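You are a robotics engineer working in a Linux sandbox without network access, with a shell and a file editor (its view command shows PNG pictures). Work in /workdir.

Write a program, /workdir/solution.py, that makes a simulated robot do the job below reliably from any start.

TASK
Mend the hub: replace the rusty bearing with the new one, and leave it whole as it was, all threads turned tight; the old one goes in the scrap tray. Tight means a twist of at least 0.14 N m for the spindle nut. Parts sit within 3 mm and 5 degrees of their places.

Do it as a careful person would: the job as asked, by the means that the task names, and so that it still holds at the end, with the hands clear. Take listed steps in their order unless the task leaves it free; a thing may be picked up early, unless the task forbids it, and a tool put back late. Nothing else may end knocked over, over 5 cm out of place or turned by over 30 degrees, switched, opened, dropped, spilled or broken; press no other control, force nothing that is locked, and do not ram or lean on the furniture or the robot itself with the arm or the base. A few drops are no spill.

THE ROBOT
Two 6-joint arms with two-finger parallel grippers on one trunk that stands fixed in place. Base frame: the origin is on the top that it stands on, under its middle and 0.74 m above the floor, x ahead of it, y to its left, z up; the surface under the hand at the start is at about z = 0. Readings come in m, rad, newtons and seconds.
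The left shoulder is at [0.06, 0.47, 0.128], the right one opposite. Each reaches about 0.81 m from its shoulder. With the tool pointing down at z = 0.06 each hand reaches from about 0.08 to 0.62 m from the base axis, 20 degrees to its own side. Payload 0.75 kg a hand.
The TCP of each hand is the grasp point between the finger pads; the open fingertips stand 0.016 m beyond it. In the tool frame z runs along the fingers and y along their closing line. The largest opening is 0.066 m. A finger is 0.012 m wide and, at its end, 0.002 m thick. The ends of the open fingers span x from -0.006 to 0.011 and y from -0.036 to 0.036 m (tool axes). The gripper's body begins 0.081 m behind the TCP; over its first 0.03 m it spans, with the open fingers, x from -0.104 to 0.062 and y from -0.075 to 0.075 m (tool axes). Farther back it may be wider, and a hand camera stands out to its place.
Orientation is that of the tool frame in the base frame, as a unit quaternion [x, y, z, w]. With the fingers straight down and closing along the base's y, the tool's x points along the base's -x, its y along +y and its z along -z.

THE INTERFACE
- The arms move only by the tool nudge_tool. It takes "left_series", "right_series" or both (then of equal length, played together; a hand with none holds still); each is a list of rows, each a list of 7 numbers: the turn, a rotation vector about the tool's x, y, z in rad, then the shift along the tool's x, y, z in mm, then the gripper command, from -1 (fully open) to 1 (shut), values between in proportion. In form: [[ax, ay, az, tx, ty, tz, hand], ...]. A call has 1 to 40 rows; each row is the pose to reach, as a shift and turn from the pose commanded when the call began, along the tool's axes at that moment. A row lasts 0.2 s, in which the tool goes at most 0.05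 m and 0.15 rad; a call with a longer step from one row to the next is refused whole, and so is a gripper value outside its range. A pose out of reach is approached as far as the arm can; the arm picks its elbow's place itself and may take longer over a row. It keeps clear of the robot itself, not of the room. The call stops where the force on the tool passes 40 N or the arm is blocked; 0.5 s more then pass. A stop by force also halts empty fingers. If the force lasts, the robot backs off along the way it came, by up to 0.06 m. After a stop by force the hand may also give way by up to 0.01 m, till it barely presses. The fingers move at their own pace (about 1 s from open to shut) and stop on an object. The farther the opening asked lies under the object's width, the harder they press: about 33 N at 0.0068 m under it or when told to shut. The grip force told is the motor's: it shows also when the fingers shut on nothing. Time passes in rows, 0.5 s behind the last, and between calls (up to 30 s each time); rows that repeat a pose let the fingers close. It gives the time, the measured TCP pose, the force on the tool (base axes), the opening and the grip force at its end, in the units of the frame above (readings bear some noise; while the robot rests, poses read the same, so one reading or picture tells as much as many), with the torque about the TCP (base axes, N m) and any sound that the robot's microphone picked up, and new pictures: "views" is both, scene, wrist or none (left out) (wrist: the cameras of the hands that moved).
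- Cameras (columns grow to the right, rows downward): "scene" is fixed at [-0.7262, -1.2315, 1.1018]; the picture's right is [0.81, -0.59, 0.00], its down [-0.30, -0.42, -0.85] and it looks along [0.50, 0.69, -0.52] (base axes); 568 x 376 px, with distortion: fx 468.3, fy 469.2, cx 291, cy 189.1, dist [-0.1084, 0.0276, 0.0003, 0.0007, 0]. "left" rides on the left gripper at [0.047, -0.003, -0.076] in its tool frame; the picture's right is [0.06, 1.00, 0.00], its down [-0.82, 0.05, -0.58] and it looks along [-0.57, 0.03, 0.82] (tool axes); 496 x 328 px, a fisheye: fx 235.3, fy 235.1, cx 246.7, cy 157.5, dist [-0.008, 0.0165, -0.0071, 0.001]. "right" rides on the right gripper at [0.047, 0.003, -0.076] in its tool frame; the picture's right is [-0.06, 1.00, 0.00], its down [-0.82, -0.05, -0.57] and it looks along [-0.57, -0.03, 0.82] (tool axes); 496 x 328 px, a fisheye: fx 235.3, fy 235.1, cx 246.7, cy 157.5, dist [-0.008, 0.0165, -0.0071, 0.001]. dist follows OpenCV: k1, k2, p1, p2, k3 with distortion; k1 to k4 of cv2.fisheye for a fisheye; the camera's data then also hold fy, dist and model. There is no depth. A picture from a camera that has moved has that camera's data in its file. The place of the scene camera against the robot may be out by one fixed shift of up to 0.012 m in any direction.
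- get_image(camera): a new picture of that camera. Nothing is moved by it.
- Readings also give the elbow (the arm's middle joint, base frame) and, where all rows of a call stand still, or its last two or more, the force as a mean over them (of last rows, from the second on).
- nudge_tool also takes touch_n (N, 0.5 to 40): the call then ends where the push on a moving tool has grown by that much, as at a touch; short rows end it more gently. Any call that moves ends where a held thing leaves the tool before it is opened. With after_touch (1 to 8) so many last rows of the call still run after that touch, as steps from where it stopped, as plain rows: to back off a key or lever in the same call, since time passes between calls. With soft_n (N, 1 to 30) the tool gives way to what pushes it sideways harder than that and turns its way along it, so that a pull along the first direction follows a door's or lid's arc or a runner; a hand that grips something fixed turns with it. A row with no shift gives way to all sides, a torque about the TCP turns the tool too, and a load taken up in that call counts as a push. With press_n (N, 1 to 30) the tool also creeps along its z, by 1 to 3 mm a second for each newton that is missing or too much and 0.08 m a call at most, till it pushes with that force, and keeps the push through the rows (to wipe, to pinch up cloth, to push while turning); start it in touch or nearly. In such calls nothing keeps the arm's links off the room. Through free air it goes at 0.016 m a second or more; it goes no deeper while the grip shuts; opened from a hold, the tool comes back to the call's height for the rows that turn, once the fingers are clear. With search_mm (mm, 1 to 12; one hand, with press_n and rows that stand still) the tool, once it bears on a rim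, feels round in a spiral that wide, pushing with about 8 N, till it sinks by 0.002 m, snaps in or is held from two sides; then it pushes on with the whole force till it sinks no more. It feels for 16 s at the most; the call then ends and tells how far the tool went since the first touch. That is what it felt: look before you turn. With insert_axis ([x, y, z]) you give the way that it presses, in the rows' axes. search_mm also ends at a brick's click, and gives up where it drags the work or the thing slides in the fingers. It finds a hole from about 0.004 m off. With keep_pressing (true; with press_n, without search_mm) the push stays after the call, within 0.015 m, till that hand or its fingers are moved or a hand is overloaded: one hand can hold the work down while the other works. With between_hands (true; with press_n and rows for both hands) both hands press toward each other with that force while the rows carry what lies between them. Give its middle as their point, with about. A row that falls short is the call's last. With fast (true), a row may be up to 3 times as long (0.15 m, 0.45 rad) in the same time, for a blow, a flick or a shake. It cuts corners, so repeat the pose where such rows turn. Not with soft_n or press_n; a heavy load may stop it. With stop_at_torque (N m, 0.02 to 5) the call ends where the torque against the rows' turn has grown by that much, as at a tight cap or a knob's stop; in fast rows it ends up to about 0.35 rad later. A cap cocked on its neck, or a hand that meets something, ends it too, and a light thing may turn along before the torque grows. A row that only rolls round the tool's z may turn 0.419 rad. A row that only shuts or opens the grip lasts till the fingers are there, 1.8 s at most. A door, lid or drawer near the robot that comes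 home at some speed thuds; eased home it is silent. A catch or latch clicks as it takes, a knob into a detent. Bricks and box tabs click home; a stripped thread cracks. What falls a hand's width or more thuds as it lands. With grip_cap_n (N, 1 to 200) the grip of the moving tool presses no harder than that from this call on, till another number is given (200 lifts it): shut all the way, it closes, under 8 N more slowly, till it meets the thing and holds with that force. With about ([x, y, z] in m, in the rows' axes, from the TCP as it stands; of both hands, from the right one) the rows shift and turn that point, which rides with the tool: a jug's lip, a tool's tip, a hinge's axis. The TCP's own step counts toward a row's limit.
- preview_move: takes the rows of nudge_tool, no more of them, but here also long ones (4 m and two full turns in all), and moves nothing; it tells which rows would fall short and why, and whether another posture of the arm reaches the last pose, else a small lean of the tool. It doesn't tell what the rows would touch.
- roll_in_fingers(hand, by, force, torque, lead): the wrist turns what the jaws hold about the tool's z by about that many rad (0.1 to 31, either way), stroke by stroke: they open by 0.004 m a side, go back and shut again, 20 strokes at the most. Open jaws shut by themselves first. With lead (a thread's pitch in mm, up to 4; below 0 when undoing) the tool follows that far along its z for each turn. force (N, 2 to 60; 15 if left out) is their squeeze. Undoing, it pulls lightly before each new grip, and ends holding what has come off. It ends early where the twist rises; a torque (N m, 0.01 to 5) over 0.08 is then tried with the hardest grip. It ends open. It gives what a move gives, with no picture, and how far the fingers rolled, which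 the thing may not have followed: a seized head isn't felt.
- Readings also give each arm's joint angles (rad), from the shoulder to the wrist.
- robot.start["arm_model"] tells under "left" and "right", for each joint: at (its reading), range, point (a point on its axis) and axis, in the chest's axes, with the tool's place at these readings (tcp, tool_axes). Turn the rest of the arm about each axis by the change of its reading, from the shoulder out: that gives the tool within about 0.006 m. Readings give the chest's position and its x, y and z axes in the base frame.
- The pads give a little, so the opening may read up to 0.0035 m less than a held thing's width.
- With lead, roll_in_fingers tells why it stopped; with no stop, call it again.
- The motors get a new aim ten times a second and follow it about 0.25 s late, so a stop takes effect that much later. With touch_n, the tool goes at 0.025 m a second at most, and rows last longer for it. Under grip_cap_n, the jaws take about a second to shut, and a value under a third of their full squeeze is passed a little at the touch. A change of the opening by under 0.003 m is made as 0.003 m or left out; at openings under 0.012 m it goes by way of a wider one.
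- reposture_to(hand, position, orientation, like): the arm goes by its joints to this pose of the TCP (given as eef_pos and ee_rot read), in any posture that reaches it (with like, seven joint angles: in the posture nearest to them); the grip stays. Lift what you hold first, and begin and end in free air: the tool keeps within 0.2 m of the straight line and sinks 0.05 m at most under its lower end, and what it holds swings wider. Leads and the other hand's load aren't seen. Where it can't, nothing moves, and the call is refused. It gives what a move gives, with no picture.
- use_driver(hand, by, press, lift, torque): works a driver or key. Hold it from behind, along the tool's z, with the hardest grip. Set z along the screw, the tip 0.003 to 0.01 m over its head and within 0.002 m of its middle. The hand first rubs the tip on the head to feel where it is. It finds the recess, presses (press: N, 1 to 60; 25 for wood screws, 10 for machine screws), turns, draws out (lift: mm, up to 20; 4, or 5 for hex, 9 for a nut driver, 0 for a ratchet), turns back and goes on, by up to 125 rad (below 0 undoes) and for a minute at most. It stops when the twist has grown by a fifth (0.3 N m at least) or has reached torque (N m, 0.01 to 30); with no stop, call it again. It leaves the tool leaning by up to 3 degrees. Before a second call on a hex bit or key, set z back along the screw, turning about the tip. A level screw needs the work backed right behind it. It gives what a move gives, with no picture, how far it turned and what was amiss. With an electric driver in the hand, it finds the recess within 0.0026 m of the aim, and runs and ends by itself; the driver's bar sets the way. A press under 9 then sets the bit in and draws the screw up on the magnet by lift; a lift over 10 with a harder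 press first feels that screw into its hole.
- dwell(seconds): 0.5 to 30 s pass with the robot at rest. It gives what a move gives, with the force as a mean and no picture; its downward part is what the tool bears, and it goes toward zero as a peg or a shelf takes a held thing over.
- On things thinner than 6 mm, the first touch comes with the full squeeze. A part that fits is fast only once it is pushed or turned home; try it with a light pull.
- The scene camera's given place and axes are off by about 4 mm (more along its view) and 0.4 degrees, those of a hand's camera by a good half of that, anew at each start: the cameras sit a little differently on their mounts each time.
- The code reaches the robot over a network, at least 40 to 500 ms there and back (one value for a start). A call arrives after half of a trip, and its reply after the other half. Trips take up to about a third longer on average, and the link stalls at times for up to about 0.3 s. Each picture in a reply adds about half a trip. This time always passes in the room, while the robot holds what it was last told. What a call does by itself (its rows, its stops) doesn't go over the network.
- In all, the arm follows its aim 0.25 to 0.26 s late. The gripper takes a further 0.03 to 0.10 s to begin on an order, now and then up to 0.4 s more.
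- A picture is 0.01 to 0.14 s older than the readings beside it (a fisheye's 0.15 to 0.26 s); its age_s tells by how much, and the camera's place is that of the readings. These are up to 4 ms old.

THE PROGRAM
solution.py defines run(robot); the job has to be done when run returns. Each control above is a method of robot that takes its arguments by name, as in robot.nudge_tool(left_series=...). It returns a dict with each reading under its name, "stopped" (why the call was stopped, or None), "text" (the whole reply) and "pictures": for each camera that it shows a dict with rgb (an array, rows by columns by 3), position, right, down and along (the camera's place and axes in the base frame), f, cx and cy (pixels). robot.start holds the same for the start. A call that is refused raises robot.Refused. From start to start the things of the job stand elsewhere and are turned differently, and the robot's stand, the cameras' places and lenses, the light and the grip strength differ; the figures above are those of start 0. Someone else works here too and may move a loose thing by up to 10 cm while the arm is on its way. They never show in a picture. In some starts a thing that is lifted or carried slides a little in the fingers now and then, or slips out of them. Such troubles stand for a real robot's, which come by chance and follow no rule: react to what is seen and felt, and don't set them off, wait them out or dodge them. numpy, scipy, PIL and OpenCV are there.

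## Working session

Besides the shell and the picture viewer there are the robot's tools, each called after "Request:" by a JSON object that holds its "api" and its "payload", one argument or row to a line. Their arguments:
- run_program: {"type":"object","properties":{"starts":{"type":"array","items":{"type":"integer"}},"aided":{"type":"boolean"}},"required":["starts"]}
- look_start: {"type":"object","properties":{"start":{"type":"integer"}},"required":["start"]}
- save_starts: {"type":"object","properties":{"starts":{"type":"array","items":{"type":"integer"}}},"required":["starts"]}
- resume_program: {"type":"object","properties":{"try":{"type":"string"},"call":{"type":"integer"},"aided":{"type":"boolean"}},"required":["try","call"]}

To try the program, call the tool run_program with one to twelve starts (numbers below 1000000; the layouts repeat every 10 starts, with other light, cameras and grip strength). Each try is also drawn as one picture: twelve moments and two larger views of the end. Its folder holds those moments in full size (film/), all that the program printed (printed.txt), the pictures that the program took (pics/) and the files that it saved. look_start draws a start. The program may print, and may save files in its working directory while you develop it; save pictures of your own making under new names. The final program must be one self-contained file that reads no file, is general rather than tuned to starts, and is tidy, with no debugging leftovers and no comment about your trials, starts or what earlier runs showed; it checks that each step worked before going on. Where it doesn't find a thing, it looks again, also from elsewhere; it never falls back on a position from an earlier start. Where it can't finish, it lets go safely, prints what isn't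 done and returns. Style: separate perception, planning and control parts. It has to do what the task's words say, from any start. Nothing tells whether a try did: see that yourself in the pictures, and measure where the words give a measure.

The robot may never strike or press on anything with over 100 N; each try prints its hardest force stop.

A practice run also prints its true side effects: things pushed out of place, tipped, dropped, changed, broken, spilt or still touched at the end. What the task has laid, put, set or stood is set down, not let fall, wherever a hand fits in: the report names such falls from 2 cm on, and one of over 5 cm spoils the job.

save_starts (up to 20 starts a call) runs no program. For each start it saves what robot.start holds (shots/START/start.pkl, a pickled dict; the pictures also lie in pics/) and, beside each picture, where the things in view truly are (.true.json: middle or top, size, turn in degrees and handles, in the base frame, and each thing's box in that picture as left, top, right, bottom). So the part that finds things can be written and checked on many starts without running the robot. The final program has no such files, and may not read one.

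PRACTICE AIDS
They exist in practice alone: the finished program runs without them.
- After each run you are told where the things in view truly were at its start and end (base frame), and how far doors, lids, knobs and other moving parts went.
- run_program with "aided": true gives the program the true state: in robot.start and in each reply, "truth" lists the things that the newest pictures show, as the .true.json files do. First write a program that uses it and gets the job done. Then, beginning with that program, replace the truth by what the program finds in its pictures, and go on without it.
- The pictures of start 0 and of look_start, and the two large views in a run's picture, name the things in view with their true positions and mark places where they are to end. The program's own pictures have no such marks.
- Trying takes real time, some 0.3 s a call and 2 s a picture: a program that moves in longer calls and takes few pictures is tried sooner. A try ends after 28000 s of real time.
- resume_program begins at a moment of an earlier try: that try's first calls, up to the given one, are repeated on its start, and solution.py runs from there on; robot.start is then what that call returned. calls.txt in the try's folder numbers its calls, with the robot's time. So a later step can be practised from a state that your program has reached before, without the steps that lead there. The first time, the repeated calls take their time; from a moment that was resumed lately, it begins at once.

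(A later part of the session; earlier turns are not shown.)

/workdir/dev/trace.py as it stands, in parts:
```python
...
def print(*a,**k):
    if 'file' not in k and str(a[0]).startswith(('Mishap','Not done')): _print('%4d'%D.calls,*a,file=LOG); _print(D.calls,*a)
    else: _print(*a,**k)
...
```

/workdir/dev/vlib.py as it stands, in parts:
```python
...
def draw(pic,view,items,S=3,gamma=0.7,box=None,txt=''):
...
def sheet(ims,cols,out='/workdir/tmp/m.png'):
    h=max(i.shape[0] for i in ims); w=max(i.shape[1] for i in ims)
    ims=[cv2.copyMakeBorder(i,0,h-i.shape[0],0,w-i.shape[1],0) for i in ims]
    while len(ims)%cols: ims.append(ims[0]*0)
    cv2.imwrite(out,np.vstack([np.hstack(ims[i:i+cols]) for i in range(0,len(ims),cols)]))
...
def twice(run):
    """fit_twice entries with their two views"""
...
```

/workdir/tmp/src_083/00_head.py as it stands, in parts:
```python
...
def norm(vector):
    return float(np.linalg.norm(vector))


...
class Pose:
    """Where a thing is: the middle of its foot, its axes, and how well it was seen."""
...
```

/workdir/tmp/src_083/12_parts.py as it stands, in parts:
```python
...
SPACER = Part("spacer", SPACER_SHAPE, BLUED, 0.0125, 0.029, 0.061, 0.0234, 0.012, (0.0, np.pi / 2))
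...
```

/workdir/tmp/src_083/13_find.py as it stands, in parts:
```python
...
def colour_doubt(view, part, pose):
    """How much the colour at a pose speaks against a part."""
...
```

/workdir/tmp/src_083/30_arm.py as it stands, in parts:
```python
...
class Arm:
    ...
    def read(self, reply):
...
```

```bash
cd /workdir && sed -n '/^ 396    < examine/,/^ 426/p' runs/083_start68/trace.txt | cut -c1-200; cat > tmp/y1.py <<'E'
exec(open('/workdir/dev/vlib.py').read())
ims=[]
for run,want in (('083_start68',(386,489,605,739,627)),('083_start63',(321,397))):
    for e,vs,part,gs in twice('/workdir/runs/'+run):
        if e['pic'] in want:
            p=Pose(**e['pose']) if 'pose' in e else Pose(**e['out'])
            for v in vs: ims.append(draw(v.pic,v,[(part.shape,p)],S=3,box=110,txt=f"{e['pic']} {p.score:.2f} cd{colour_doubt(v,part,p):.2f}"))
sheet(ims,4)
E
python3 tmp/y1.py || python3 -c "
import pickle
e=[e for e in pickle.load(open('/workdir/runs/083_start68/fits.pkl','rb')) if e['name']=='fit_twice'][0]; print(e.keys())"
```

```text
 396    < examine P([175.2 102.   12.1] tilt 89.0 yaw 177 s0.18)
 396    > examine spacer (P([  -6.1 -172.6    0. ] tilt 0.0 yaw 0 s0.00) P([ -20.6 -172.6   11. 0.02 0.012
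 402     . settle n1  r [ -26.  -159.    71.7] off[-1.3  1.7  1.7] F[0. 2. 6.] Tz-0.02 w0.0655
 407     . settle n1  r [  12.6 -185.2   72.6] off[ 0.2 -0.9  2.6] F[1. 0. 7.] Tz-0.07 w0.0655
 408     ~ fit_twice pic 408 P([ -12.4 -178.7   12.8] tilt 89.9 yaw 87 s0.32) 
 408    < examine P([0. 0. 0.] tilt 0.0 yaw 0 s0.00)
 408    > examine spacer (P([307.  -36.4   0. ] tilt 0.0 yaw 0 s0.00) P([292.5 -36.4  11.7] til 0.02 0.012
 416    > examine spacer (P([133.4  44.2  61. ] tilt 0.0 yaw 0 s0.00) P([130.5  44.2  63.3] til 0.01 0.005
 420     !! stopped in row 6 (left hand): the force on the tool passed its limit at 48 N (the readings are from after the stop) (hand on the other arm); the commanded pose is now the measured one
 420    > see_seat left spacer
 424     !! stopped in row 3 (left hand): the arm was blocked (hand on the other arm); the commanded pose is now the measured one
 424    > examine spacer (P([124.4 -83.   32. ] tilt 0.0 yaw 0 s0.00) P([109.9 -83.   43.7] til 0.02 0.012
 429     . settle n1  r [107.1 -96.2 103.8] off[ 0.6 -0.5  1.8] F[0. 2. 5.] Tz0.01 w0.0655
 434     . settle n1  r [144.6 -69.9 103.8] off[2.3 0.2 1.8] F[1. 2. 5.] Tz0.03 w0.0655
 435     ~ fit_twice pic 435 P([114.8 -83.8  42.4] tilt 87.3 yaw -55 s0.31) 
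 435    < examine P([114.8 -83.8  42.4] tilt 87.3 yaw -55 s0.31)
 435    > examine spacer (P([  74.8 -125.    32. ] tilt 0.0 yaw 0 s0.00) P([  60.3 -125.    43. 0.02 0.012
 439     . settle n1  r [  56.7 -140.6  102.6] off[-1.9 -0.8  0.6] F[-0.  1.  6.] Tz0.07 w0.0655
 444     . settle n1  r [  92.  -110.1  102.8] off[ 1.  -0.   0.8] F[-0.  1.  5.] Tz0.07 w0.0655
 445     ~ fit_twice pic 445 P([  89.  -103.8   43. ] tilt 89.9 yaw -4 s0.21) 
 445    < examine P([  89.  -103.8   43. ] tilt 89.9 yaw -4 s0.21)
 445    > examine spacer (P([ 116.8 -174.6   32. ] tilt 0.0 yaw 0 s0.00) P([ 102.3 -174.6   43. 0.02 0.012
 449     . settle n1  r [ 138.  -180.3  100.8] off[-0.4 -1.5 -1.2] F[0. 2. 6.] Tz0.06 w0.0655
 454     . settle n1  r [  96.4 -168.4  102.3] off[1.2 2.  0.3] F[1. 1. 7.] Tz0.04 w0.0655
 455     ~ fit_twice pic 455 P([ 132.  -162.8   43.6] tilt 89.6 yaw 108 s0.24) 
 455    < examine P([ 132.  -162.8   43.6] tilt 89.6 yaw 108 s0.24)
 455    > examine spacer (P([ 166.5 -132.6   32. ] tilt 0.0 yaw 0 s0.00) P([ 152.  -132.6   43. 0.02 0.012
 459     . settle n1  r [ 173.1 -111.1  104. ] off[0.  0.5 2. ] F[-1.  2.  5.] Tz-0.02 w0.0655
 464     . settle n1  r [ 161.8 -155.5  102.5] off[ 2.  -2.   0.5] F[-0.  2.  6.] Tz-0.06 w0.0655
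 465     ~ fit_twice pic 465 P([ 155.6 -117.9   43.4] tilt 89.8 yaw -165 s0.28) 
 465    < examine P([ 155.6 -117.9   43.4] tilt 89.8 yaw -165 s0.28)
 465 Mishap: the spacer is not to be seen.
 465  > recover spacer
 468   > locate spacer
 468    > survey
 479    < survey (   )
 479    ~ find_upright pic 479 P([  -7.  -172.2    0. ] tilt 0.0 yaw 0 s0.39) new bearing d[  3.  -12.2   0. ] t0 y-91.0
 479    > find_changes (   ) spacer arr
 479    < find_changes ([185.0, 205.0, 0.0] [80.0, 290.0, 0.0])
 479    > examine spacer (P([185. 205.   0.] tilt 0.0 yaw 0 s0.00) P([170.5 205.   11.7] tilt 9 0.02 0.012
 483     . settle n1  l [165.7 196.7  71.2] off[0.6 1.1 1.2] F[ 0. -2.  6.] Tz0.09 w0.0660
 488     . settle n1  l [207.3 214.3  72. ] off[ 2.5 -0.1  2. ] F[-1. -1.  7.] Tz0.07 w0.0660
 489     ~ fit_twice pic 489 P([196.9 209.    9.7] tilt 89.2 yaw -73 s0.25) aring spacer d[ 5.9  4.  11.7] t90 y115.0
 489    < examine P([196.9 209.    9.7] tilt 89.2 yaw -73 s0.25)
 489    > examine spacer (P([ 80. 290.   0.] tilt 0.0 yaw 0 s0.00) P([ 65.5 290.   11.7] tilt 9 0.02 0.012
 493     . settle n1  l [ 63.1 278.   70.8] off[0.9 1.1 0.8] F[ 0. -1.  6.] Tz-0.01 w0.0660
 498     . settle n1  l [ 96.9 303.7  71.7] off[-0.8  0.7  1.7] F[-1.  0.  6.] Tz0.01 w0.0660
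 499     ~ fit_twice pic 499 P([ 50.9 298.9  11.3] tilt 89.9 yaw 131 s0.06) 
 499    < examine P([ 50.9 298.9  11.3] tilt 89.9 yaw 131 s0.06)
 499    > examine spacer (P([  -7.  -172.2    0. ] tilt 0.0 yaw 0 s0.00) P([ -21.5 -172.2   11. 0.02 0.012
 505     . settle n1  r [ -26.1 -159.3   72.2] off[-0.5  1.1  2.2] F[-1.  1.  6.] Tz-0.04 w0.0655
 510     . settle n1  r [  13.5 -184.3   69.4] off[ 1.9 -0.3 -0.6] F[-1.  2.  6.] Tz-0.10 w0.0655
 511     W new bearing [-0.028, -0.233, 0.008] tilt 0 yaw -92.0 was [-0.01, -0.16, 0.008] -91.0
 511     ~ fit_twice pic 511 P([  -5.3 -170.6   13.6] tilt 89.4 yaw -45 s0.25) 
 511    < examine P([0. 0. 0.] tilt 0.0 yaw 0 s0.00)
 511    > examine spacer (P([184.3  91.9   0. ] tilt 0.0 yaw 0 s0.00) P([169.8  91.9  11.7] til 0.02 0.012
 518     . settle n1  l [169.1 106.   71.7] off[ 1.2 -0.6  1.7] F[ 1. -2.  5.] Tz-0.01 w0.0660
 523     . settle n1  l [201.5  74.9  70.8] off[ 0.8 -2.3  0.8] F[ 1. -2.  5.] Tz-0.02 w0.0660
 524     ~ fit_twice pic 524 P([174.3 102.   10.8] tilt 89.6 yaw -4 s0.04) 
 524    < examine P([174.3 102.   10.8] tilt 89.6 yaw -4 s0.04)
 524    > examine spacer (P([133.4  44.2  61. ] tilt 0.0 yaw 0 s0.00) P([130.5  44.2  63.3] til 0.01 0.005
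 528     . settle n1  l [131.   21.3 199.6] off[-0.4 -1.   0.4] F[-3. 16. -6.] Tz0.02 w0.0660
 529     ~ fit pic 529 P([135.8  43.2  -0.2] tilt 0.5 yaw 0 s0.55) 
 533     . settle n1  l [135.9  66.9 199.4] off[0.5 0.8 0.2] F[  1. -12.   1.] Tz0.05 w0.0660
 534     ~ fit pic 534 P([133.9  43.2  -0.1] tilt 0.7 yaw -0 s0.59) 
 534     ~ fit_twice pic 534 P([134.6  43.8  63.3] tilt 11.5 yaw -169 s0.25) usty bearing d[-5.4 -6.2 18.3] t0 y-93.0
 534    < examine P([134.6  43.8  63.3] tilt 11.5 yaw -169 s0.25)
 534    > see_seat left spacer
 538     . settle n1  l [128.6  75.7 147.8] off[ 0.8 -0.5  1.8] F[ 2. -2.  6.] Tz0.00 w0.0660
 539     ~ fit pic 539 P([132.3  42.7  -0.3] tilt 0.4 yaw -0 s0.62) 
 539     ~ fit pic 539 P([132.2  42.7  61.1] tilt 0.1 yaw -0 s0.24) usty bearing d[-7.8 -7.3 16.1] t0 y-93.0
 539    < see_seat P([132.2  42.7  61.1] tilt 0.1 yaw -0 s-0.09)
 539    > examine spacer (P([124.4 -83.   32. ] tilt 0.0 yaw 0 s0.00) P([109.9 -83.   43.7] til 0.02 0.012
 545     . settle n1  r [108.1 -94.2 102.2] off[1.6 1.5 0.2] F[1. 2. 5.] Tz-0.02 w0.0655
 550     . settle n1  r [142.7 -70.2 102.7] off[ 0.4 -0.1  0.7] F[-0. -4.  2.] Tz0.04 w0.0655
 551     ~ fit_twice pic 551 P([112.8 -84.1  43.1] tilt 89.4 yaw -47 s0.28) 
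 551    < examine P([112.8 -84.1  43.1] tilt 89.4 yaw -47 s0.28)
 551    > examine spacer (P([  74.8 -125.    32. ] tilt 0.0 yaw 0 s0.00) P([  60.3 -125.    43. 0.02 0.012
 555     . settle n1  r [  58.4 -140.7  102.9] off[-0.2 -0.9  0.9] F[-0.  2.  6.] Tz-0.04 w0.0655
 560     . settle n1  r [  91.4 -108.9  103.8] off[0.4 1.2 1.8] F[1. 2. 6.] Tz0.09 w0.0655
 561     ~ fit_twice pic 561 P([  92.6 -116.3   44.1] tilt 89.7 yaw -18 s0.27) 
 561    < examine P([  92.6 -116.3   44.1] tilt 89.7 yaw -18 s0.27)
 561    > examine spacer (P([ 116.8 -174.6   32. ] tilt 0.0 yaw 0 s0.00) P([ 102.3 -174.6   43. 0.02 0.012
 565     . settle n1  r [ 139.8 -179.7  103.3] off[ 1.4 -0.9  1.3] F[1. 1. 5.] Tz-0.06 w0.0655
 570     . settle n1  r [  96.2 -169.6  103.3] off[1.  0.8 1.3] F[1. 1. 5.] Tz-0.06 w0.0655
 571     ~ fit_twice pic 571 P([ 134.3 -161.7   43.6] tilt 89.6 yaw 111 s0.25) 
 571    < examine P([ 134.3 -161.7   43.6] tilt 89.6 yaw 111 s0.25)
 571    > examine spacer (P([ 166.5 -132.6   32. ] tilt 0.0 yaw 0 s0.00) P([ 152.  -132.6   43. 0.02 0.012
 575     . settle n1  r [ 174.5 -111.1  103.1] off[1.4 0.5 1.1] F[0. 2. 5.] Tz-0.05 w0.0655
 580     . settle n1  r [ 160.3 -154.5  103.6] off[ 0.5 -1.   1.6] F[1. 1. 6.] Tz-0.03 w0.0655
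 581     ~ fit_twice pic 581 P([ 155.5 -117.8   43.7] tilt 89.8 yaw -165 s0.32) 
 581    < examine P([ 155.5 -117.8   43.7] tilt 89.8 yaw -165 s0.32)
 581 Mishap: the spacer is not to be seen.
 581  > recover spacer
 584   > locate spacer
 584    > survey
 595    < survey (   )
 595    ~ find_upright pic 595 P([ -39.4 -237.8    0. ] tilt 0.0 yaw -0 s0.48) new bearing d[-11.4  -4.8   0. ] t0 y-92.0
 595    > find_changes (   ) spacer arr
 595    < find_changes ([185.0, 205.0, 0.0] [-50.0, -235.0, 0.0])
 595    > examine spacer (P([185. 205.   0.] tilt 0.0 yaw 0 s0.00) P([170.5 205.   11.7] tilt 9 0.02 0.012
 599     . settle n1  l [164.6 196.4  70.5] off[-0.5  0.8  0.5] F[ 0. -2.  6.] Tz0.04 w0.0660
 604     . settle n1  l [206.6 214.3  73.4] off[ 1.8 -0.1  3.4] F[ 1. -2.  5.] Tz0.00 w0.0660
 605     ~ fit_twice pic 605 P([170.  228.9  12.5] tilt 89.9 yaw 119 s0.28) 
 605    < examine P([170.  228.9  12.5] tilt 89.9 yaw 119 s0.28)
 605    > examine spacer (P([ -50. -235.    0.] tilt 0.0 yaw 0 s0.00) P([ -64.5 -235.    11.7]  0.02 0.012
 611     . settle n1  r [ -28.8 -230.6   70.1] off[-0.5  0.5  0.1] F[0. 1. 7.] Tz0.05 w0.0655
 616     . settle n1  r [ -73.  -236.2   71.8] off[-1.3  2.6  1.8] F[-1.  1.  6.] Tz0.02 w0.0655
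 617     ~ fit_twice pic 617 P([ -45.9 -251.1   14.1] tilt 89.8 yaw 38 s0.28) 
 617    < examine P([ -45.9 -251.1   14.1] tilt 89.8 yaw 38 s0.28)
 617    > examine spacer (P([ -39.4 -237.8    0. ] tilt 0.0 yaw 0 s0.00) P([ -53.9 -237.8   11. 0.02 0.012
 621     . settle n1  r [ -16.4 -235.3   72. ] off[ 1.2 -0.6  2. ] F[0. 2. 6.] Tz0.00 w0.0655
 626     . settle n1  r [ -60.  -239.    72.1] off[1.2 1.9 2.1] F[-0.  1.  6.] Tz-0.01 w0.0655
 627     ~ fit_twice pic 627 P([ -32.  -245.9   14.1] tilt 89.7 yaw 112 s0.43) new bearing d[ -4.  -12.9  14.1] t0 y-92.0
 627    < examine P([ -32.  -245.9   14.1] tilt 89.7 yaw 112 s0.43)
 627    > examine spacer (P([307.8 -36.2   0. ] tilt 0.0 yaw 0 s0.00) P([293.3 -36.2  11.7] til 0.02 0.012
 635    > examine spacer (P([184.8  96.    0. ] tilt 0.0 yaw 0 s0.00) P([170.3  96.   11.7] til 0.02 0.012
 640     . settle n1  l [169.1 109.1  73. ] off[ 0.8 -1.5  3. ] F[ 1. -2.  5.] Tz-0.05 w0.0660
 645     . settle n1  l [202.3  80.9  72.2] off[ 1.1 -0.5  2.2] F[ 2. -2.  5.] Tz-0.01 w0.0660
 646     ~ fit_twice pic 646 P([205.2 100.1  12.1] tilt 90.0 yaw -3 s0.04) 
 646    < examine P([205.2 100.1  12.1] tilt 90.0 yaw -3 s0.04)
 646    > examine spacer (P([133.4  44.2  61. ] tilt 0.0 yaw 0 s0.00) P([130.5  44.2  63.3] til 0.01 0.005
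 650     . settle n1  l [130.4  21.9 199.4] off[-1.  -0.4  0.2] F[-4. 15. -7.] Tz0.00 w0.0660
 651     ~ fit pic 651 P([135.7  42.7  -0.1] tilt 0.6 yaw -0 s0.56) 
 655     . settle n1  l [135.4  67.3 198.9] off[ 0.   1.2 -0.3] F[-1.  2. -7.] Tz-0.01 w0.0660
 656     ~ fit pic 656 P([133.9  43.3  -0.1] tilt 0.7 yaw -0 s0.57) 
 656     ~ fit_twice pic 656 P([133.8  41.7  73.3] tilt 11.4 yaw -170 s0.21) 
 656    < examine P([133.8  41.7  73.3] tilt 11.4 yaw -170 s0.21)
 656    > see_seat left spacer
 660     . settle n1  l [126.8  77.2 147.3] off[-1.   1.   1.3] F[ 1. -2.  6.] Tz0.05 w0.0660
 661     ~ fit pic 661 P([132.3  42.6  -0.2] tilt 0.4 yaw -0 s0.57) 
 661     ~ fit pic 661 P([132.   42.2  61.1] tilt 0.0 yaw -0 s0.23) usty bearing d[-8.  -7.8 16.1] t0 y-93.0
 661    < see_seat P([132.   42.2  61.1] tilt 0.0 yaw -0 s-0.12)
 661    > examine spacer (P([124.4 -83.   32. ] tilt 0.0 yaw 0 s0.00) P([109.9 -83.   43.7] til 0.02 0.012
 667     . settle n1  r [106.5 -93.8 103.3] off[-0.   1.9  1.3] F[1. 2. 6.] Tz-0.06 w0.0655
 672     . settle n1  r [143.1 -68.3 103.1] off[0.8 1.8 1.1] F[1. 2. 5.] Tz0.00 w0.0655
 673     ~ fit_twice pic 673 P([114.5 -82.   43.4] tilt 89.6 yaw -49 s0.26) 
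 673    < examine P([114.5 -82.   43.4] tilt 89.6 yaw -49 s0.26)
 673    > examine spacer (P([  74.8 -125.    32. ] tilt 0.0 yaw 0 s0.00) P([  60.3 -125.    43. 0.02 0.012
 677     . settle n1  r [  59.8 -138.4  103.5] off[1.2 1.4 1.5] F[-0.  1.  6.] Tz-0.05 w0.0655
 682     . settle n1  r [  91.9 -108.3  104.8] off[0.9 1.8 2.8] F[-1.  1.  5.] Tz0.02 w0.0655
 683     ~ fit_twice pic 683 P([  92.8 -115.    43.9] tilt 89.9 yaw -25 s0.24) 
 683    < examine P([  92.8 -115.    43.9] tilt 89.9 yaw -25 s0.24)
 683    > examine spacer (P([ 116.8 -174.6   32. ] tilt 0.0 yaw 0 s0.00) P([ 102.3 -174.6   43. 0.02 0.012
 687     . settle n1  r [ 138.1 -180.3  102.9] off[-0.3 -1.5  0.9] F[-0.  2.  5.] Tz0.03 w0.0655
 692     . settle n1  r [  95.3 -167.8  104.3] off[0.1 2.6 2.3] F[0. 1. 5.] Tz-0.04 w0.0655
 693     ~ fit_twice pic 693 P([ 125.  -151.4   44. ] tilt 89.3 yaw -18 s0.20) 
 693    < examine P([ 125.  -151.4   44. ] tilt 89.3 yaw -18 s0.20)
 693    > examine spacer (P([ 166.5 -132.6   32. ] tilt 0.0 yaw 0 s0.00) P([ 152.  -132.6   43. 0.02 0.012
 697     . settle n1  r [ 175.1 -108.8  104. ] off[2.  2.8 2. ] F[1. 2. 6.] Tz0.00 w0.0655
 702     . settle n1  r [ 159.4 -154.6  102.2] off[-0.4 -1.1  0.2] F[-1.  2.  5.] Tz-0.04 w0.0655
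 703     ~ fit_twice pic 703 P([ 155.8 -118.3   43.8] tilt 90.0 yaw 13 s0.32) 
 703    < examine P([ 155.8 -118.3   43.8] tilt 90.0 yaw 13 s0.32)
 703  > stow spacer
 703   > take spacer
 703    > reach_for spacer
 703     > grasp right spacer P([ -32.  -245.9   14.1] tilt 89.7 yaw 112 s0.43) 0.043 ()
 703     < grasp (1.946 0)
 707     . settle n1  r [ -27.8 -257.1   82.9] off[-0.2 -0.1  1.8] F[-1. -0.  5.] Tz-0.06 w0.0655
 708     ~ fit pic 708 P([ -32.  -231.9   15.1] tilt 89.8 yaw 112 s0.32) new bearing d[-4.   1.1 15.1] t0 y-92.0
 708 Mishap: the spacer is not where it was.
 708  > recover spacer
 711   > locate spacer
 711    > examine spacer (P([ -26.7 -259.4    2.2] tilt 0.0 yaw 0 s0.00) P([ -41.2 -259.4   13. 0.02 0.012
 712     . settle n1  r [  -6.7 -254.3   74.7] off[-1.8  2.3  2.5] F[-1. -0.  7.] Tz0.05 w0.0655
 717     . settle n1  r [ -48.5 -262.7   73.5] off[ 0.  -0.5  1.3] F[-0. -0.  7.] Tz-0.05 w0.0655
 718     ~ fit_twice pic 718 P([ -29.8 -259.6   11.5] tilt 89.5 yaw -93 s0.36) 
 718    < examine P([ -29.8 -259.6   11.5] tilt 89.5 yaw -93 s0.36)
 718    > survey
 728    < survey (   )
 728    ~ find_upright pic 728 P([ -40.  -236.9    0. ] tilt 0.0 yaw -0 s0.46) new bearing d[-12.   -3.9   0. ] t0 y-92.0
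 728    > find_changes (   ) spacer arr
 728    < find_changes ([185.0, 205.0, 0.0] [-50.0, -235.0, 0.0])
 728    > examine spacer (P([185. 205.   0.] tilt 0.0 yaw 0 s0.00) P([170.5 205.   11.7] tilt 9 0.02 0.012
 732     . settle n1  l [164.8 196.8  71.1] off[-0.3  1.2  1.1] F[ 0. -1.  5.] Tz0.06 w0.0660
 738     . settle n2  l [205.  216.5  69.9] off[ 0.2  2.1 -0.1] F[ 1. -0.  6.] Tz0.00 w0.0660
 739     ~ fit_twice pic 739 P([169.6 228.5  12.1] tilt 89.4 yaw -65 s0.28) 
 739    < examine P([169.6 228.5  12.1] tilt 89.4 yaw -65 s0.28)
 739    > examine spacer (P([ -50. -235.    0.] tilt 0.0 yaw 0 s0.00) P([ -64.5 -235.    11.7]  0.02 0.012
 745     . settle n1  r [ -26.1 -230.8   71.6] off[2.2 0.3 1.6] F[0. 1. 6.] Tz-0.06 w0.0655
 750     . settle n1  r [ -73.8 -238.4   71.8] off[-2.1  0.4  1.8] F[-0.  1.  6.] Tz-0.01 w0.0655
 751     ~ fit_twice pic 751 P([ -29.5 -257.6   13.3] tilt 89.3 yaw -91 s0.31) 
 751    < examine P([ -29.5 -257.6   13.3] tilt 89.3 yaw -91 s0.31)
 751    > examine spacer (P([ -40.  -236.9    0. ] tilt 0.0 yaw 0 s0.00) P([ -54.5 -236.9   11. 0.02 0.012
< truncated lines 185-848 >
.... -2.  3.] Tz-0.07 w0.0655
2017     ~ fit_twice pic 2017 P([108.5 -73.   31.5] tilt 0.2 yaw -0 s0.10) 
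2017    < examine P([108.5 -73.   31.5] tilt 0.2 yaw -0 s0.10)
2017    > examine new bearing (P([  74.8 -125.    32. ] tilt 0.0 yaw 0 s0.00)) 0.02 0.012
2021     . settle n1  r [  74.5 -147.8   91.2] off[ 0.7 -0.9  2.2] F[0. 2. 7.] Tz0.01 w0.0655
2026     . settle n1  r [  76.4 -102.5   90.2] off[0.7 0.5 1.2] F[-0.  3.  5.] Tz0.03 w0.0655
2027     ~ fit_twice pic 2027 P([  88.6 -147.2   32.3] tilt 0.1 yaw 0 s0.12) 
2027    < examine P([  88.6 -147.2   32.3] tilt 0.1 yaw 0 s0.12)
2027    > examine new bearing (P([ 116.8 -174.6   32. ] tilt 0.0 yaw 0 s0.00)) 0.02 0.012
2031     . settle n1  r [ 138.2 -180.7   89.8] off[-0.2 -1.9  0.8] F[-1.  2.  6.] Tz0.01 w0.0655
2036     . settle n1  r [  92.9 -169.1   91.7] off[-2.3  1.3  2.7] F[1. 2. 6.] Tz0.00 w0.0655
2037     ~ fit_twice pic 2037 P([ 135.9 -167.7   31.5] tilt 0.1 yaw -0 s0.01) 
2037    < examine P([ 135.9 -167.7   31.5] tilt 0.1 yaw -0 s0.01)
2037    > examine new bearing (P([ 166.5 -132.6   32. ] tilt 0.0 yaw 0 s0.00)) 0.02 0.012
2041     . settle n1  r [ 177.8 -113.5   90.4] off[-0.5  0.5  1.4] F[-0.  2.  5.] Tz0.03 w0.0655
2046     . settle n1  r [ 155.2 -151.2   90.1] off[ 0.6 -0.1  1.1] F[1. 2. 6.] Tz0.04 w0.0655
2047     ~ fit_twice pic 2047 P([ 175.8 -137.5   29.5] tilt 0.1 yaw 0 s0.00) 
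2047    < examine P([ 175.8 -137.5   29.5] tilt 0.1 yaw 0 s0.00)
2047  > mount new bearing
2047   > fetch new bearing
2047    > take new bearing
2047     > reach_seat new bearing
2056      . settle n4  l [133.6  41.3  82.7] off[ 0.2 -0.1 -0.6] F[ 0. -3.  5.] Tz0.02 w0.0660
2058      . settle n2  l [133.8  41.8  60.1] off[-0.1 -0.2 -0.5] F[ 1. -1.  5.] Tz-0.05 w0.0660
2058     < reach_seat P([133.4  44.2  45. ] tilt 0.0 yaw 0 s0.00)
2059     . jaws n1  l [133.1  42.2  58.8] off[-0.8  0.2 -1.8] F[ 0. -1.  8.] Tz-0.02 w0.0444
2059     > draw_up
2060        .. l [133.2  42.3  58.9] off[ 0.1  0.1 -3.9] F[  1.  -3. -19.] Tz-0.03 w0.0444
2061        .. l [133.2  42.3  58.9] off[ 0.1  0.1 -7.9] F[  0.   0. -30.] Tz-0.04 w0.0444
2062        .. l [133.2  42.3  58.9] off[  0.1   0.1 -11.9] F[  1.  -2. -37.] Tz-0.08 w0.0444
2063      !! stopped in row 2 (left hand): the force on the tool passed its limit at 52 N (the readings are from after the stop); the commanded pose is now the measured one
2063        .. l [133.2  42.2  58.8] off[0. 0. 0.] F[-1.  3. -2.] Tz-0.06 w0.0444
2063 Mishap: the new bearing does not come up.
2063  > recover new bearing
2064   > comes_free
2065      .. l [133.3  42.2  58.8] off[ 0.1  0.  -4. ] F[ -0.   6. -23.] Tz-0.06 w0.0444
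2066   < comes_free False
2067   . jaws n1  l [133.3  42.2  58.9] off[0.  0.  0.1] F[-1.  6. -1.] Tz0.00 w0.0503
2069   > locate new bearing
2069    > examine new bearing (P([133.4  44.2  45. ] tilt 0.0 yaw 0 s0.00) P([131.8  44.2  49.3] til 0.01 0.005
2073     . settle n1  l [131.6  21.1 209.5] off[ 0.2 -1.2  1.2] F[-2. 14. -4.] Tz-0.05 w0.0660
2078     . settle n1  l [135.1  65.9 208.7] off[-0.3 -0.2  0.4] F[  2. -14.   4.] Tz0.00 w0.0660
2079     ~ fit_twice pic 2079 P([134.   42.8  44.7] tilt 0.2 yaw -0 s0.32) 
2079    < examine P([134.   42.8  44.7] tilt 0.2 yaw -0 s0.32)
2079    > see_seat left new bearing
2083     . settle n1  l [134.   41.4 159.3] off[ 0.2 -0.3 -0.7] F[-0. -1. -5.] Tz0.07 w0.0660
2084     ~ fit pic 2084 P([134.1  45.4  44.7] tilt 0.2 yaw 0 s0.38) 
2084    < see_seat P([134.1  45.4  44.7] tilt 0.2 yaw 0 s0.38)
2084    > survey
2094    < survey (   )
2094    ~ find_upright pic 2094 P([ -48.3 -233.3    0. ] tilt 0.0 yaw -0 s0.61) new bearing d[-20.3  -1.3   0. ] t0 y-91.0
2094    > find_changes (   ) new bearing arr
2094    < find_changes ([185.0, 210.0, 0.0] [-65.0, -230.0, 0.0] [-25.0, -160.0, 0.0] [155.0, 325.0, 0.0])
2094    > examine new bearing (P([185. 210.   0.] tilt 0.0 yaw 0 s0.00)) 0.02 0.012
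2098     . settle n1  l [165.7 201.1  57.6] off[0.6 0.6 0.6] F[ 0. -2.  6.] Tz0.09 w0.0660
2103     . settle n1  l [205.5 217.5  58.4] off[ 0.7 -2.   1.4] F[-0. -1.  6.] Tz-0.01 w0.0660
2104     ~ fit_twice pic 2104 P([185.9 207.2   3.1] tilt 0.4 yaw 0 s0.12) aring spacer d[-5.1  2.2  5.1] t90 y115.0
2104    < examine P([185.9 207.2   3.1] tilt 0.4 yaw 0 s0.12)
2104    > examine new bearing (P([ -65. -230.    0.] tilt 0.0 yaw 0 s0.00)) 0.02 0.012
2110     . settle n1  r [ -44.3 -220.4   56.1] off[ 1.2 -0.6 -0.9] F[1. 3. 6.] Tz-0.02 w0.0655
2115     . settle n1  r [ -85.1 -238.1   58.9] off[-0.6  2.   1.9] F[-0.  1.  6.] Tz-0.06 w0.0655
2116     ~ fit_twice pic 2116 P([ -69.7 -217.7    3.8] tilt 0.0 yaw 0 s-0.06) 
2116    < examine P([ -69.7 -217.7    3.8] tilt 0.0 yaw 0 s-0.06)
2116    > examine new bearing (P([ -25. -160.    0.] tilt 0.0 yaw 0 s0.00)) 0.02 0.012
2120     . settle n1  r [  -9.1 -141.8   59.8] off[0.4 2.5 2.8] F[-0.  1.  6.] Tz-0.04 w0.0655
2125     . settle n1  r [ -39.6 -173.7   60.3] off[0.9 1.9 3.3] F[0. 2. 6.] Tz-0.01 w0.0655
2126     ~ fit_twice pic 2126 P([ -44.2 -152.3   -0.3] tilt 0.1 yaw 0 s0.06) 
2126    < examine P([ -44.2 -152.3   -0.3] tilt 0.1 yaw 0 s0.06)
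2126    > examine new bearing (P([155. 325.   0.] tilt 0.0 yaw 0 s0.00)) 0.02 0.012
2132     . settle n1  l [134.3 318.5  59.8] off[0.2 0.4 2.8] F[-2. -0.  7.] Tz0.07 w0.0660
2137     . settle n1  l [176.2 332.7  58.4] off[0.4 0.8 1.4] F[1. 0. 6.] Tz0.03 w0.0660
2138     ~ fit_twice pic 2138 P([139.5 304.8   0.3] tilt 0.0 yaw 0 s-0.36) usty bearing d[-2.5  4.8 -3.7] t0 y-78.0
2138    < examine P([0. 0. 0.] tilt 0.0 yaw 0 s0.00)
2138    > examine new bearing (P([ -48.3 -233.3    0. ] tilt 0.0 yaw 0 s0.00)) 0.02 0.012
2144     . settle n1  r [ -27.5 -224.5   57.9] off[ 0.7 -0.4  0.9] F[-0.  2.  6.] Tz0.00 w0.0655
2149     . settle n1  r [ -69.  -242.7   56.6] off[-0.7 -0.3 -0.4] F[-3.  1.  5.] Tz-0.08 w0.0655
2150     ~ fit_twice pic 2150 P([ -29.4 -236.8   -0.4] tilt 0.5 yaw -0 s0.48) new bearing d[-1.4 -4.8 -0.4] t0 y-91.0
2150    < examine P([0. 0. 0.] tilt 0.0 yaw 0 s0.00)
2150    > examine new bearing (P([206.9 187.5   0. ] tilt 0.0 yaw 0 s0.00)) 0.02 0.012
2156     . settle n1  l [213.9 207.7  59.6] off[ 0.4 -0.8  2.6] F[ 1. -2.  6.] Tz0.03 w0.0660
2161     . settle n1  l [200.9 164.   58.7] off[ 0.7 -2.6  1.7] F[ 2. -2.  6.] Tz0.01 w0.0660
2162     ~ fit_twice pic 2162 P([209.5 182.7  -3.1] tilt 0.2 yaw 0 s0.03) spindle nut d[-4.5 -2.3 -3.1] t0 y14.0
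2162    < examine P([0. 0. 0.] tilt 0.0 yaw 0 s0.00)
2162    > examine new bearing (P([124.4 -83.   32. ] tilt 0.0 yaw 0 s0.00)) 0.02 0.012
2169     . settle n1  r [146.  -80.7  91.2] off[-0.3  0.1  2.2] F[0. 2. 5.] Tz0.00 w0.0655
2174     . settle n1  r [102.2 -83.4  92.1] off[-0.3  1.6  3.1] F[0. 2. 6.] Tz0.04 w0.0655
2175     ~ fit_twice pic 2175 P([110.5 -68.6  28.9] tilt 0.1 yaw -0 s0.12) 
2175    < examine P([110.5 -68.6  28.9] tilt 0.1 yaw -0 s0.12)
2175    > examine new bearing (P([  74.8 -125.    32. ] tilt 0.0 yaw 0 s0.00)) 0.02 0.012
2179     . settle n1  r [  74.2 -147.8   89.7] off[ 0.4 -0.9  0.7] F[1. 2. 6.] Tz0.02 w0.0655
2184     . settle n1  r [  75.4 -103.6   91.6] off[-0.3 -0.6  2.6] F[-0.  0.  5.] Tz-0.02 w0.0655
2185     ~ fit_twice pic 2185 P([  88.7 -147.2   31.6] tilt 0.1 yaw -0 s0.09) 
2185    < examine P([  88.7 -147.2   31.6] tilt 0.1 yaw -0 s0.09)
2185    > examine new bearing (P([ 116.8 -174.6   32. ] tilt 0.0 yaw 0 s0.00)) 0.02 0.012
2189     . settle n1  r [ 139.  -179.6   90.2] off[ 0.6 -0.8  1.2] F[-1.  2.  6.] Tz-0.03 w0.0655
2194     . settle n1  r [  96.  -170.8   92.5] off[ 0.8 -0.4  3.5] F[1. 2. 6.] Tz-0.01 w0.0655
2195     ~ fit_twice pic 2195 P([  93.7 -191.2   35.2] tilt 0.4 yaw 0 s0.04) 
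2195    < examine P([  93.7 -191.2   35.2] tilt 0.4 yaw 0 s0.04)
2195    > examine new bearing (P([ 166.5 -132.6   32. ] tilt 0.0 yaw 0 s0.00)) 0.02 0.012
2199     . settle n1  r [ 179.1 -113.7   91.3] off[0.8 0.3 2.3] F[1. 2. 6.] Tz-0.02 w0.0655
2204     . settle n1  r [ 155.3 -152.6   89.9] off[ 0.7 -1.5  0.9] F[-0.  2.  5.] Tz-0.03 w0.0655
2205     ~ fit_twice pic 2205 P([ 175.5 -134.3   27.8] tilt 0.1 yaw 0 s0.10) 
2205    < examine P([ 175.5 -134.3   27.8] tilt 0.1 yaw 0 s0.10)
2205  > mount new bearing
2205   > fetch new bearing
2205    > take new bearing
2205     > reach_seat new bearing
2213      . settle n3  l [133.4  41.7  82.9] off[-0.2 -0.   0.1] F[-1. -3.  5.] Tz-0.01 w0.0660
2215      . settle n2  l [133.7  41.7  61.1] off[-0.2 -0.2  1. ] F[-0. -3.  6.] Tz-0.01 w0.0660
2215     < reach_seat P([133.4  44.2  45. ] tilt 0.0 yaw 0 s0.00)
2216     . jaws n1  l [133.3  41.7  60.1] off[-0.6 -0.2 -0. ] F[-0. -1.  8.] Tz0.02 w0.0354
2216 Mishap: the fingers do not find the new bearing.
2216  > recover new bearing
2218   . jaws n1  l [133.4  41.7  60.2] off[0.1 0.  0.1] F[ 1. -1. -1.] Tz0.02 w0.0413
2220   > locate new bearing
2220    > examine new bearing (P([133.4  44.2  45. ] tilt 0.0 yaw 0 s0.00) P([131.8  44.2  49.3] til 0.01 0.005
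2224     . settle n1  l [132.1  22.2 208.8] off[ 0.7 -0.1  0.5] F[  4. -20.   6.] Tz-0.04 w0.0660
2229     . settle n1  l [135.9  66.3 207.5] off[ 0.5  0.2 -0.8] F[  3. -13.   3.] Tz-0.02 w0.0660
2230     ~ fit_twice pic 2230 P([133.8  42.8  44.6] tilt 0.3 yaw -0 s0.33) 
2230    < examine P([133.8  42.8  44.6] tilt 0.3 yaw -0 s0.33)
2230    > see_seat left new bearing
2234     . settle n1  l [134.2  41.4 159.6] off[ 0.4 -0.3 -0.4] F[  1. -16.   3.] Tz0.03 w0.0660
2235     ~ fit pic 2235 P([134.1  45.7  44.5] tilt 0.2 yaw 0 s0.37) 
2235    < see_seat P([134.1  45.7  44.5] tilt 0.2 yaw 0 s0.37)
2235    > survey
2245    < survey (   )
2245    ~ find_upright pic 2245 P([ -48.2 -233.2    0. ] tilt 0.0 yaw -0 s0.60) new bearing d[-20.2  -1.2   0. ] t0 y-91.0
2245    > find_changes (   ) new bearing arr
2245    < find_changes ([185.0, 210.0, 0.0] [-65.0, -230.0, 0.0] [-25.0, -160.0, 0.0] [85.0, 295.0, 0.0])
2245    > examine new bearing (P([185. 210.   0.] tilt 0.0 yaw 0 s0.00)) 0.02 0.012
2249     . settle n1  l [165.5 201.   58. ] off[0.4 0.5 1. ] F[ 0. -2.  6.] Tz0.05 w0.0660
2254     . settle n1  l [207.  218.1  59.9] off[ 2.2 -1.4  2.9] F[ 0. -2.  7.] Tz0.02 w0.0660
2255     ~ fit_twice pic 2255 P([186.2 205.6  -0.2] tilt 0.3 yaw -0 s0.16) aring spacer d[-4.8  0.6  1.8] t90 y115.0
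2255    < examine P([186.2 205.6  -0.2] tilt 0.3 yaw -0 s0.16)
2255    > examine new bearing (P([ -65. -230.    0.] tilt 0.0 yaw 0 s0.00)) 0.02 0.012
2261     . settle n1  r [ -44.3 -219.6   58.3] off[1.2 0.2 1.3] F[0. 1. 6.] Tz-0.02 w0.0655
2266     . settle n1  r [ -85.  -240.2   59.4] off[-0.5 -0.1  2.4] F[1. 2. 6.] Tz-0.05 w0.0655
2267     ~ fit_twice pic 2267 P([ -69.5 -217.7    4.6] tilt 0.3 yaw 0 s0.03) 
2267    < examine P([ -69.5 -217.7    4.6] tilt 0.3 yaw 0 s0.03)
2267    > examine new bearing (P([ -25. -160.    0.] tilt 0.0 yaw 0 s0.00)) 0.02 0.012
2271     . settle n1  r [  -9.  -142.3   59.3] off[0.5 2.  2.3] F[-2.  2.  6.] Tz-0.01 w0.0655
2277     . settle n2  r [ -40.5 -175.2   57.8] off[-0.   0.4  0.8] F[0. 0. 6.] Tz-0.02 w0.0655
2278     ~ fit_twice pic 2278 P([ -44.5 -152.3   -0.9] tilt 0.2 yaw -0 s0.06) 
2278    < examine P([ -44.5 -152.3   -0.9] tilt 0.2 yaw -0 s0.06)
2278    > examine new bearing (P([ 85. 295.   0.] tilt 0.0 yaw 0 s0.00)) 0.02 0.012
2284     . settle n1  l [ 69.9 281.2  56.8] off[ 2.2 -0.2 -0.2] F[-0.  0.  7.] Tz0.08 w0.0660
2289     . settle n1  l [102.1 308.8  57.9] off[-0.2  0.2  0.9] F[2. 0. 8.] Tz0.06 w0.0660
2290     ~ fit_twice pic 2290 P([ 78.1 314.9   4.2] tilt 0.5 yaw 0 s-0.49) 
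2290    < examine P([ 78.1 314.9   4.2] tilt 0.5 yaw 0 s-0.49)
2290    > examine new bearing (P([ -48.2 -233.2    0. ] tilt 0.0 yaw 0 s0.00)) 0.02 0.012
2296     . settle n1  r [ -28.5 -225.6   57. ] off[-0.4 -1.5 -0. ] F[1. 2. 7.] Tz-0.02 w0.0655
2301     . settle n1  r [ -69.3 -242.8   59.2] off[-1.1 -0.5  2.2] F[-1.  0.  7.] Tz-0.01 w0.0655
2302     ~ fit_twice pic 2302 P([ -29.3 -236.9   -0.3] tilt 0.7 yaw 0 s0.50) new bearing d[-1.3 -4.9 -0.3] t0 y-91.0
2302    < examine P([0. 0. 0.] tilt 0.0 yaw 0 s0.00)
2302    > examine new bearing (P([210. 184.   0.] tilt 0.0 yaw 0 s0.00)) 0.02 0.012
2308     . settle n1  l [204.8 205.6  57.3] off[-0.3  0.2  0.3] F[ 1. -0.  6.] Tz-0.02 w0.0660
2313     . settle n1  l [214.2 161.2  59.7] off[-0.6 -1.3  2.7] F[ 0. -1.  6.] Tz0.02 w0.0660
2314     ~ fit_twice pic 2314 P([211.1 174.9  -3.1] tilt 0.2 yaw -0 s0.16) spindle nut d[ -2.9 -10.1  -3.1] t0 y14.0
2314    < examine P([0. 0. 0.] tilt 0.0 yaw 0 s0.00)
2314    > examine new bearing (P([124.4 -83.   32. ] tilt 0.0 yaw 0 s0.00)) 0.02 0.012
2321     . settle n1  r [147.2 -79.   90.4] off[0.9 1.8 1.4] F[1. 3. 5.] Tz0.03 w0.0655
2326     . settle n1  r [104.  -84.5  90.6] off[1.5 0.5 1.6] F[2. 1. 6.] Tz0.01 w0.0655
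2327     ~ fit_twice pic 2327 P([105.3 -69.2  30.1] tilt 0.2 yaw 0 s-0.03) 
2327    < examine P([105.3 -69.2  30.1] tilt 0.2 yaw 0 s-0.03)
2327    > examine new bearing (P([  74.8 -125.    32. ] tilt 0.0 yaw 0 s0.00)) 0.02 0.012
2331     . settle n1  r [  73.7 -146.5   90.7] off[-0.1  0.4  1.7] F[-0.  2.  6.] Tz0.02 w0.0655
2336     . settle n1  r [  77.1 -101.6   92.1] off[1.4 1.4 3.1] F[1. 2. 6.] Tz-0.02 w0.0655
2337     ~ fit_twice pic 2337 P([  86.  -140.9   31.7] tilt 0.1 yaw -0 s0.12) 
2337    < examine P([  86.  -140.9   31.7] tilt 0.1 yaw -0 s0.12)
2337    > examine new bearing (P([ 116.8 -174.6   32. ] tilt 0.0 yaw 0 s0.00)) 0.02 0.012
2341     . settle n1  r [ 138.9 -180.7   89.6] off[ 0.5 -1.9  0.6] F[1. 0. 6.] Tz0.03 w0.0655
2346     . settle n1  r [  95.4 -168.    91. ] off[0.2 2.4 2. ] F[2. 1. 6.] Tz0.01 w0.0655
2347     ~ fit_twice pic 2347 P([ 136.3 -168.2   32.8] tilt 0.2 yaw -0 s0.05) 
2347    < examine P([ 136.3 -168.2   32.8] tilt 0.2 yaw -0 s0.05)
2347    > examine new bearing (P([ 166.5 -132.6   32. ] tilt 0.0 yaw 0 s0.00)) 0.02 0.012
2351     . settle n1  r [ 179.3 -114.6   90.2] off[ 1.  -0.6  1.2] F[1. 3. 6.] Tz0.00 w0.0655
2356     . settle n1  r [ 155.2 -152.4   91.6] off[ 0.6 -1.3  2.6] F[-0.  2.  6.] Tz-0.06 w0.0655
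2357     ~ fit_twice pic 2357 P([ 166.1 -147.2   31.1] tilt 0.2 yaw -0 s0.13) 
2357    < examine P([ 166.1 -147.2   31.1] tilt 0.2 yaw -0 s0.13)
2357  > mount new bearing
2357   > fetch new bearing
2357    > take new bearing
2357     > reach_seat new bearing
2364      . settle n2  l [133.8  42.2  83.2] off[-0.1  0.9 -0.1] F[ 0. -2.  4.] Tz-0.01 w0.0660
2366      . settle n2  l [134.5  42.   60.2] off[ 0.6  0.4 -0.6] F[-1. -2.  5.] Tz-0.03 w0.0660
2366     < reach_seat P([133.4  44.2  45. ] tilt 0.0 yaw 0 s0.00)
2367     . jaws n1  l [134.8  41.7  59.9] off[ 0.9  0.1 -0.9] F[-0.  0.  7.] Tz0.01 w0.0384
2367 Mishap: the fingers do not find the new bearing.
=== TROUBLE 13 2367 no more tries
2369  . jaws n1  l [133.7  40.8  60.2] off[-1.1 -0.9  0.3] F[ 1. -7.  3.] Tz0.03 w0.0413
2371  > give_up
2371  > give_up
dict_keys(['pic', 'name', 'pics', 'cameras', 'usables', 'pose', 'part', 'guesses', 'args', 'truth'])Traceback (most recent call last):
  File "/workdir/tmp/y1.py", line 8, in <module>
    sheet(ims,4)
    ~~~~~^^^^^^^
  File "<string>", line 20, in sheet
ValueError: max() iterable argument is empty
```

```bash
cd /workdir && cat > tmp/y1.py <<'E'
exec(open('/workdir/dev/vlib.py').read())
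ims=[]
for run,near,n in (('083_start68',[.188,.207],4),('083_start63',[.16,.053],2)):
    k=0
    for e,vs,part,gs in twice('/workdir/runs/'+run):
        p=Pose(**e['pose'])
        if part is SPACER and norm(p.place[:2]-near)<0.04 and k<n:
            k+=1
            for v in vs: ims.append(draw(v.pic,v,[(part.shape,p)],S=3,box=120,txt=f"{e['pic']} {p.score:.2f} cd{colour_doubt(v,part,p):.2f}"))
sheet(ims,4)
E
python3 tmp/y1.py
```

```text
(no output)
```

View /workdir/tmp/m.png

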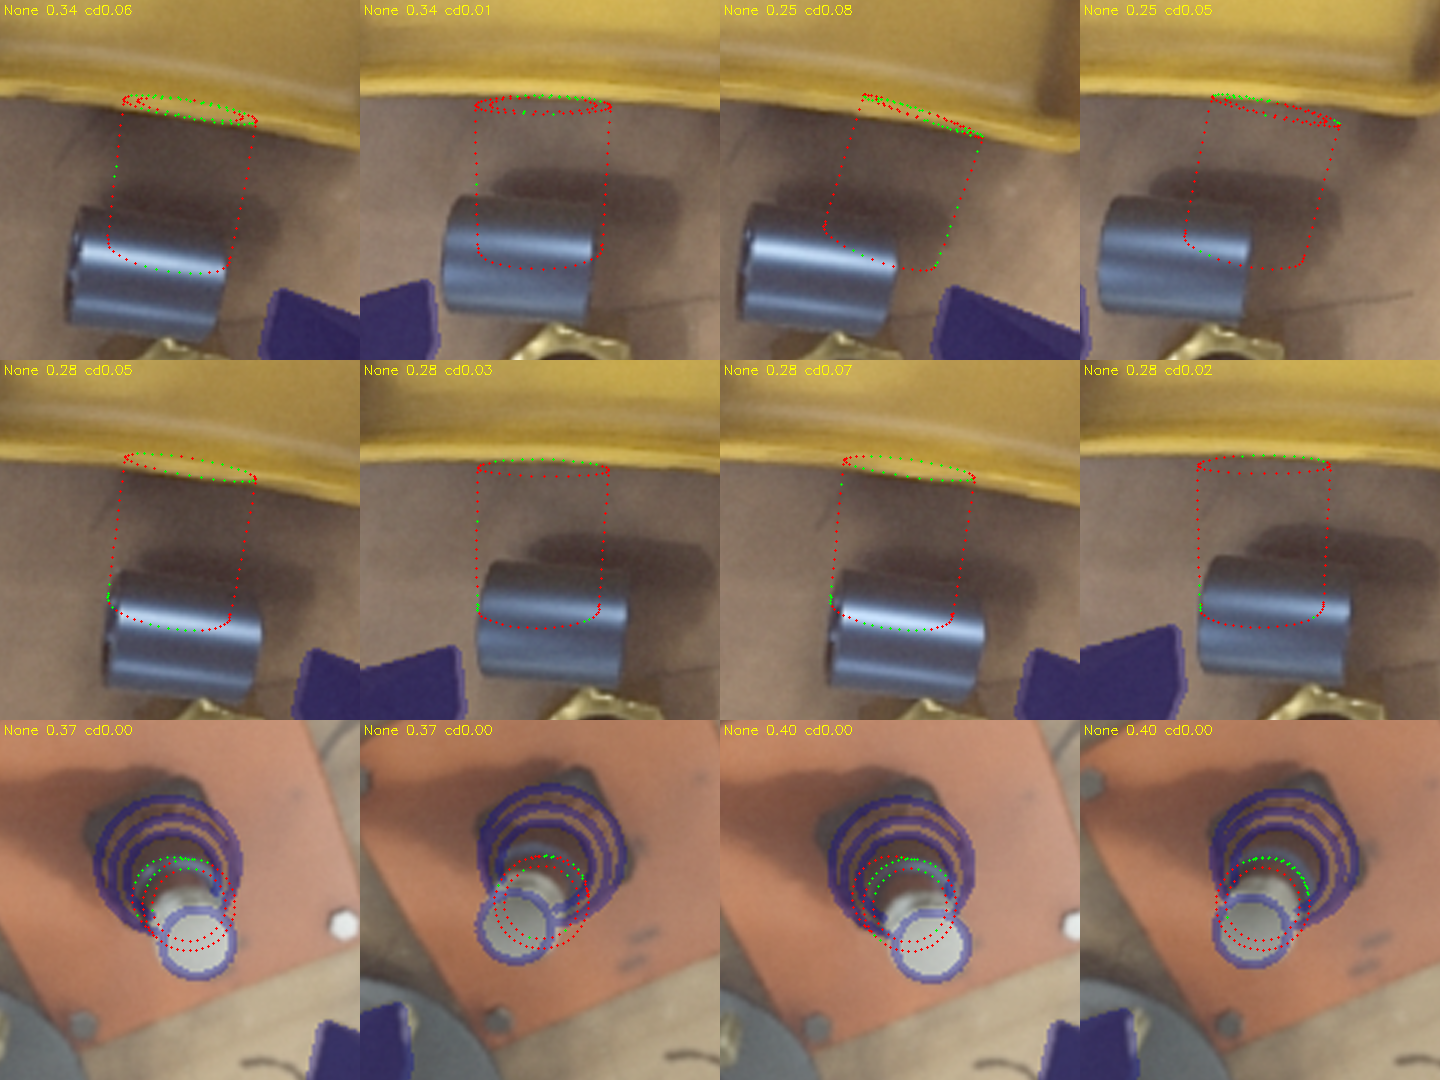

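```bash
cd /workdir && nproc && python3 - <<'E'
import pickle,glob,collections
c=collections.Counter(); d=collections.Counter()
for f in sorted(glob.glob('runs/*/fits.pkl')):
    try: es=pickle.load(open(f,'rb'))
    except Exception as x: continue
    for e in es:
        if e['name']=='fit_twice' and 'usables' in e: c[e['part'],len(e['guesses'])>1]+=1; d[f.split('/')[1][:3]]+=1; last=e
print(c); print(d); print(last['truth'],last['args'])
E
grep -n "fit_twice" dev/trace.py | cut -c1-250; ls tmp/*.py | tr '\n' ' ' | cut -c1-900
```

```text
2
Counter({('spacer', True): 213, ('new bearing', False): 87, ('nut', True): 61, ('washer', True): 59, ('outer bearing', False): 35, ('hub', False): 28, ('cap', True): 19, ('hub', True): 16, ('outer bearing', True): 13, ('new bearing', True): 9, ('rusty bearing', True): 3, ('washer', False): 2})
Counter({'083': 210, '071': 142, '080': 94, '067': 76, '082': 11, '066': 9, '081': 2, '064': 1})
{'name': 'small outer bearing', 'centre': [0.16, 0.05, 0.098], 'size': [0.038, 0.038, 0.016], 'yaw': 94.0, 'tilt': 0, 'foot_top_z': [0.09, 0.106]} (0.01, 0.005)
75:                if name=='fit_twice': D.log.append(dict(pic=None,name=name,pics=[v.call for v in a[0]],cameras=[vars(v.camera) for v in a[0]],usables=[np.packbits(v.usable>0) for v in a[0]],pose=vars(p),part=a[1].name,guesses=[vars(g) for g in a[2
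91:for _n in('fit','fit_hub','fit_fixture','find_capped_hub','find_upright','find_tray','fit_twice','fit_held'): traced(globals(),_n,'fit')
tmp/c1.py tmp/c2.py tmp/e1.py tmp/e70.py tmp/e72.py tmp/e73.py tmp/e74.py tmp/e75.py tmp/e76.py tmp/e77.py tmp/e78.py tmp/e79.py tmp/e_slip.py tmp/e_slip2.py tmp/f1.py tmp/f2.py tmp/f3.py tmp/f4.py tmp/g1.py tmp/g2.py tmp/g3.py tmp/g4.py tmp/h1.py tmp/h2.py tmp/h3.py tmp/k2.py tmp/p1.py tmp/p2.py tmp/p3.py tmp/r1.py tmp/r2.py tmp/v1.py tmp/v2.py tmp/v3.py tmp/v4.py tmp/v5.py tmp/v6.py tmp/v7.py tmp/v8.py tmp/w1.py tmp/w2.py tmp/x1.py tmp/x2.py tmp/x3.py tmp/x4.py tmp/x5.py tmp/y1.py 
```

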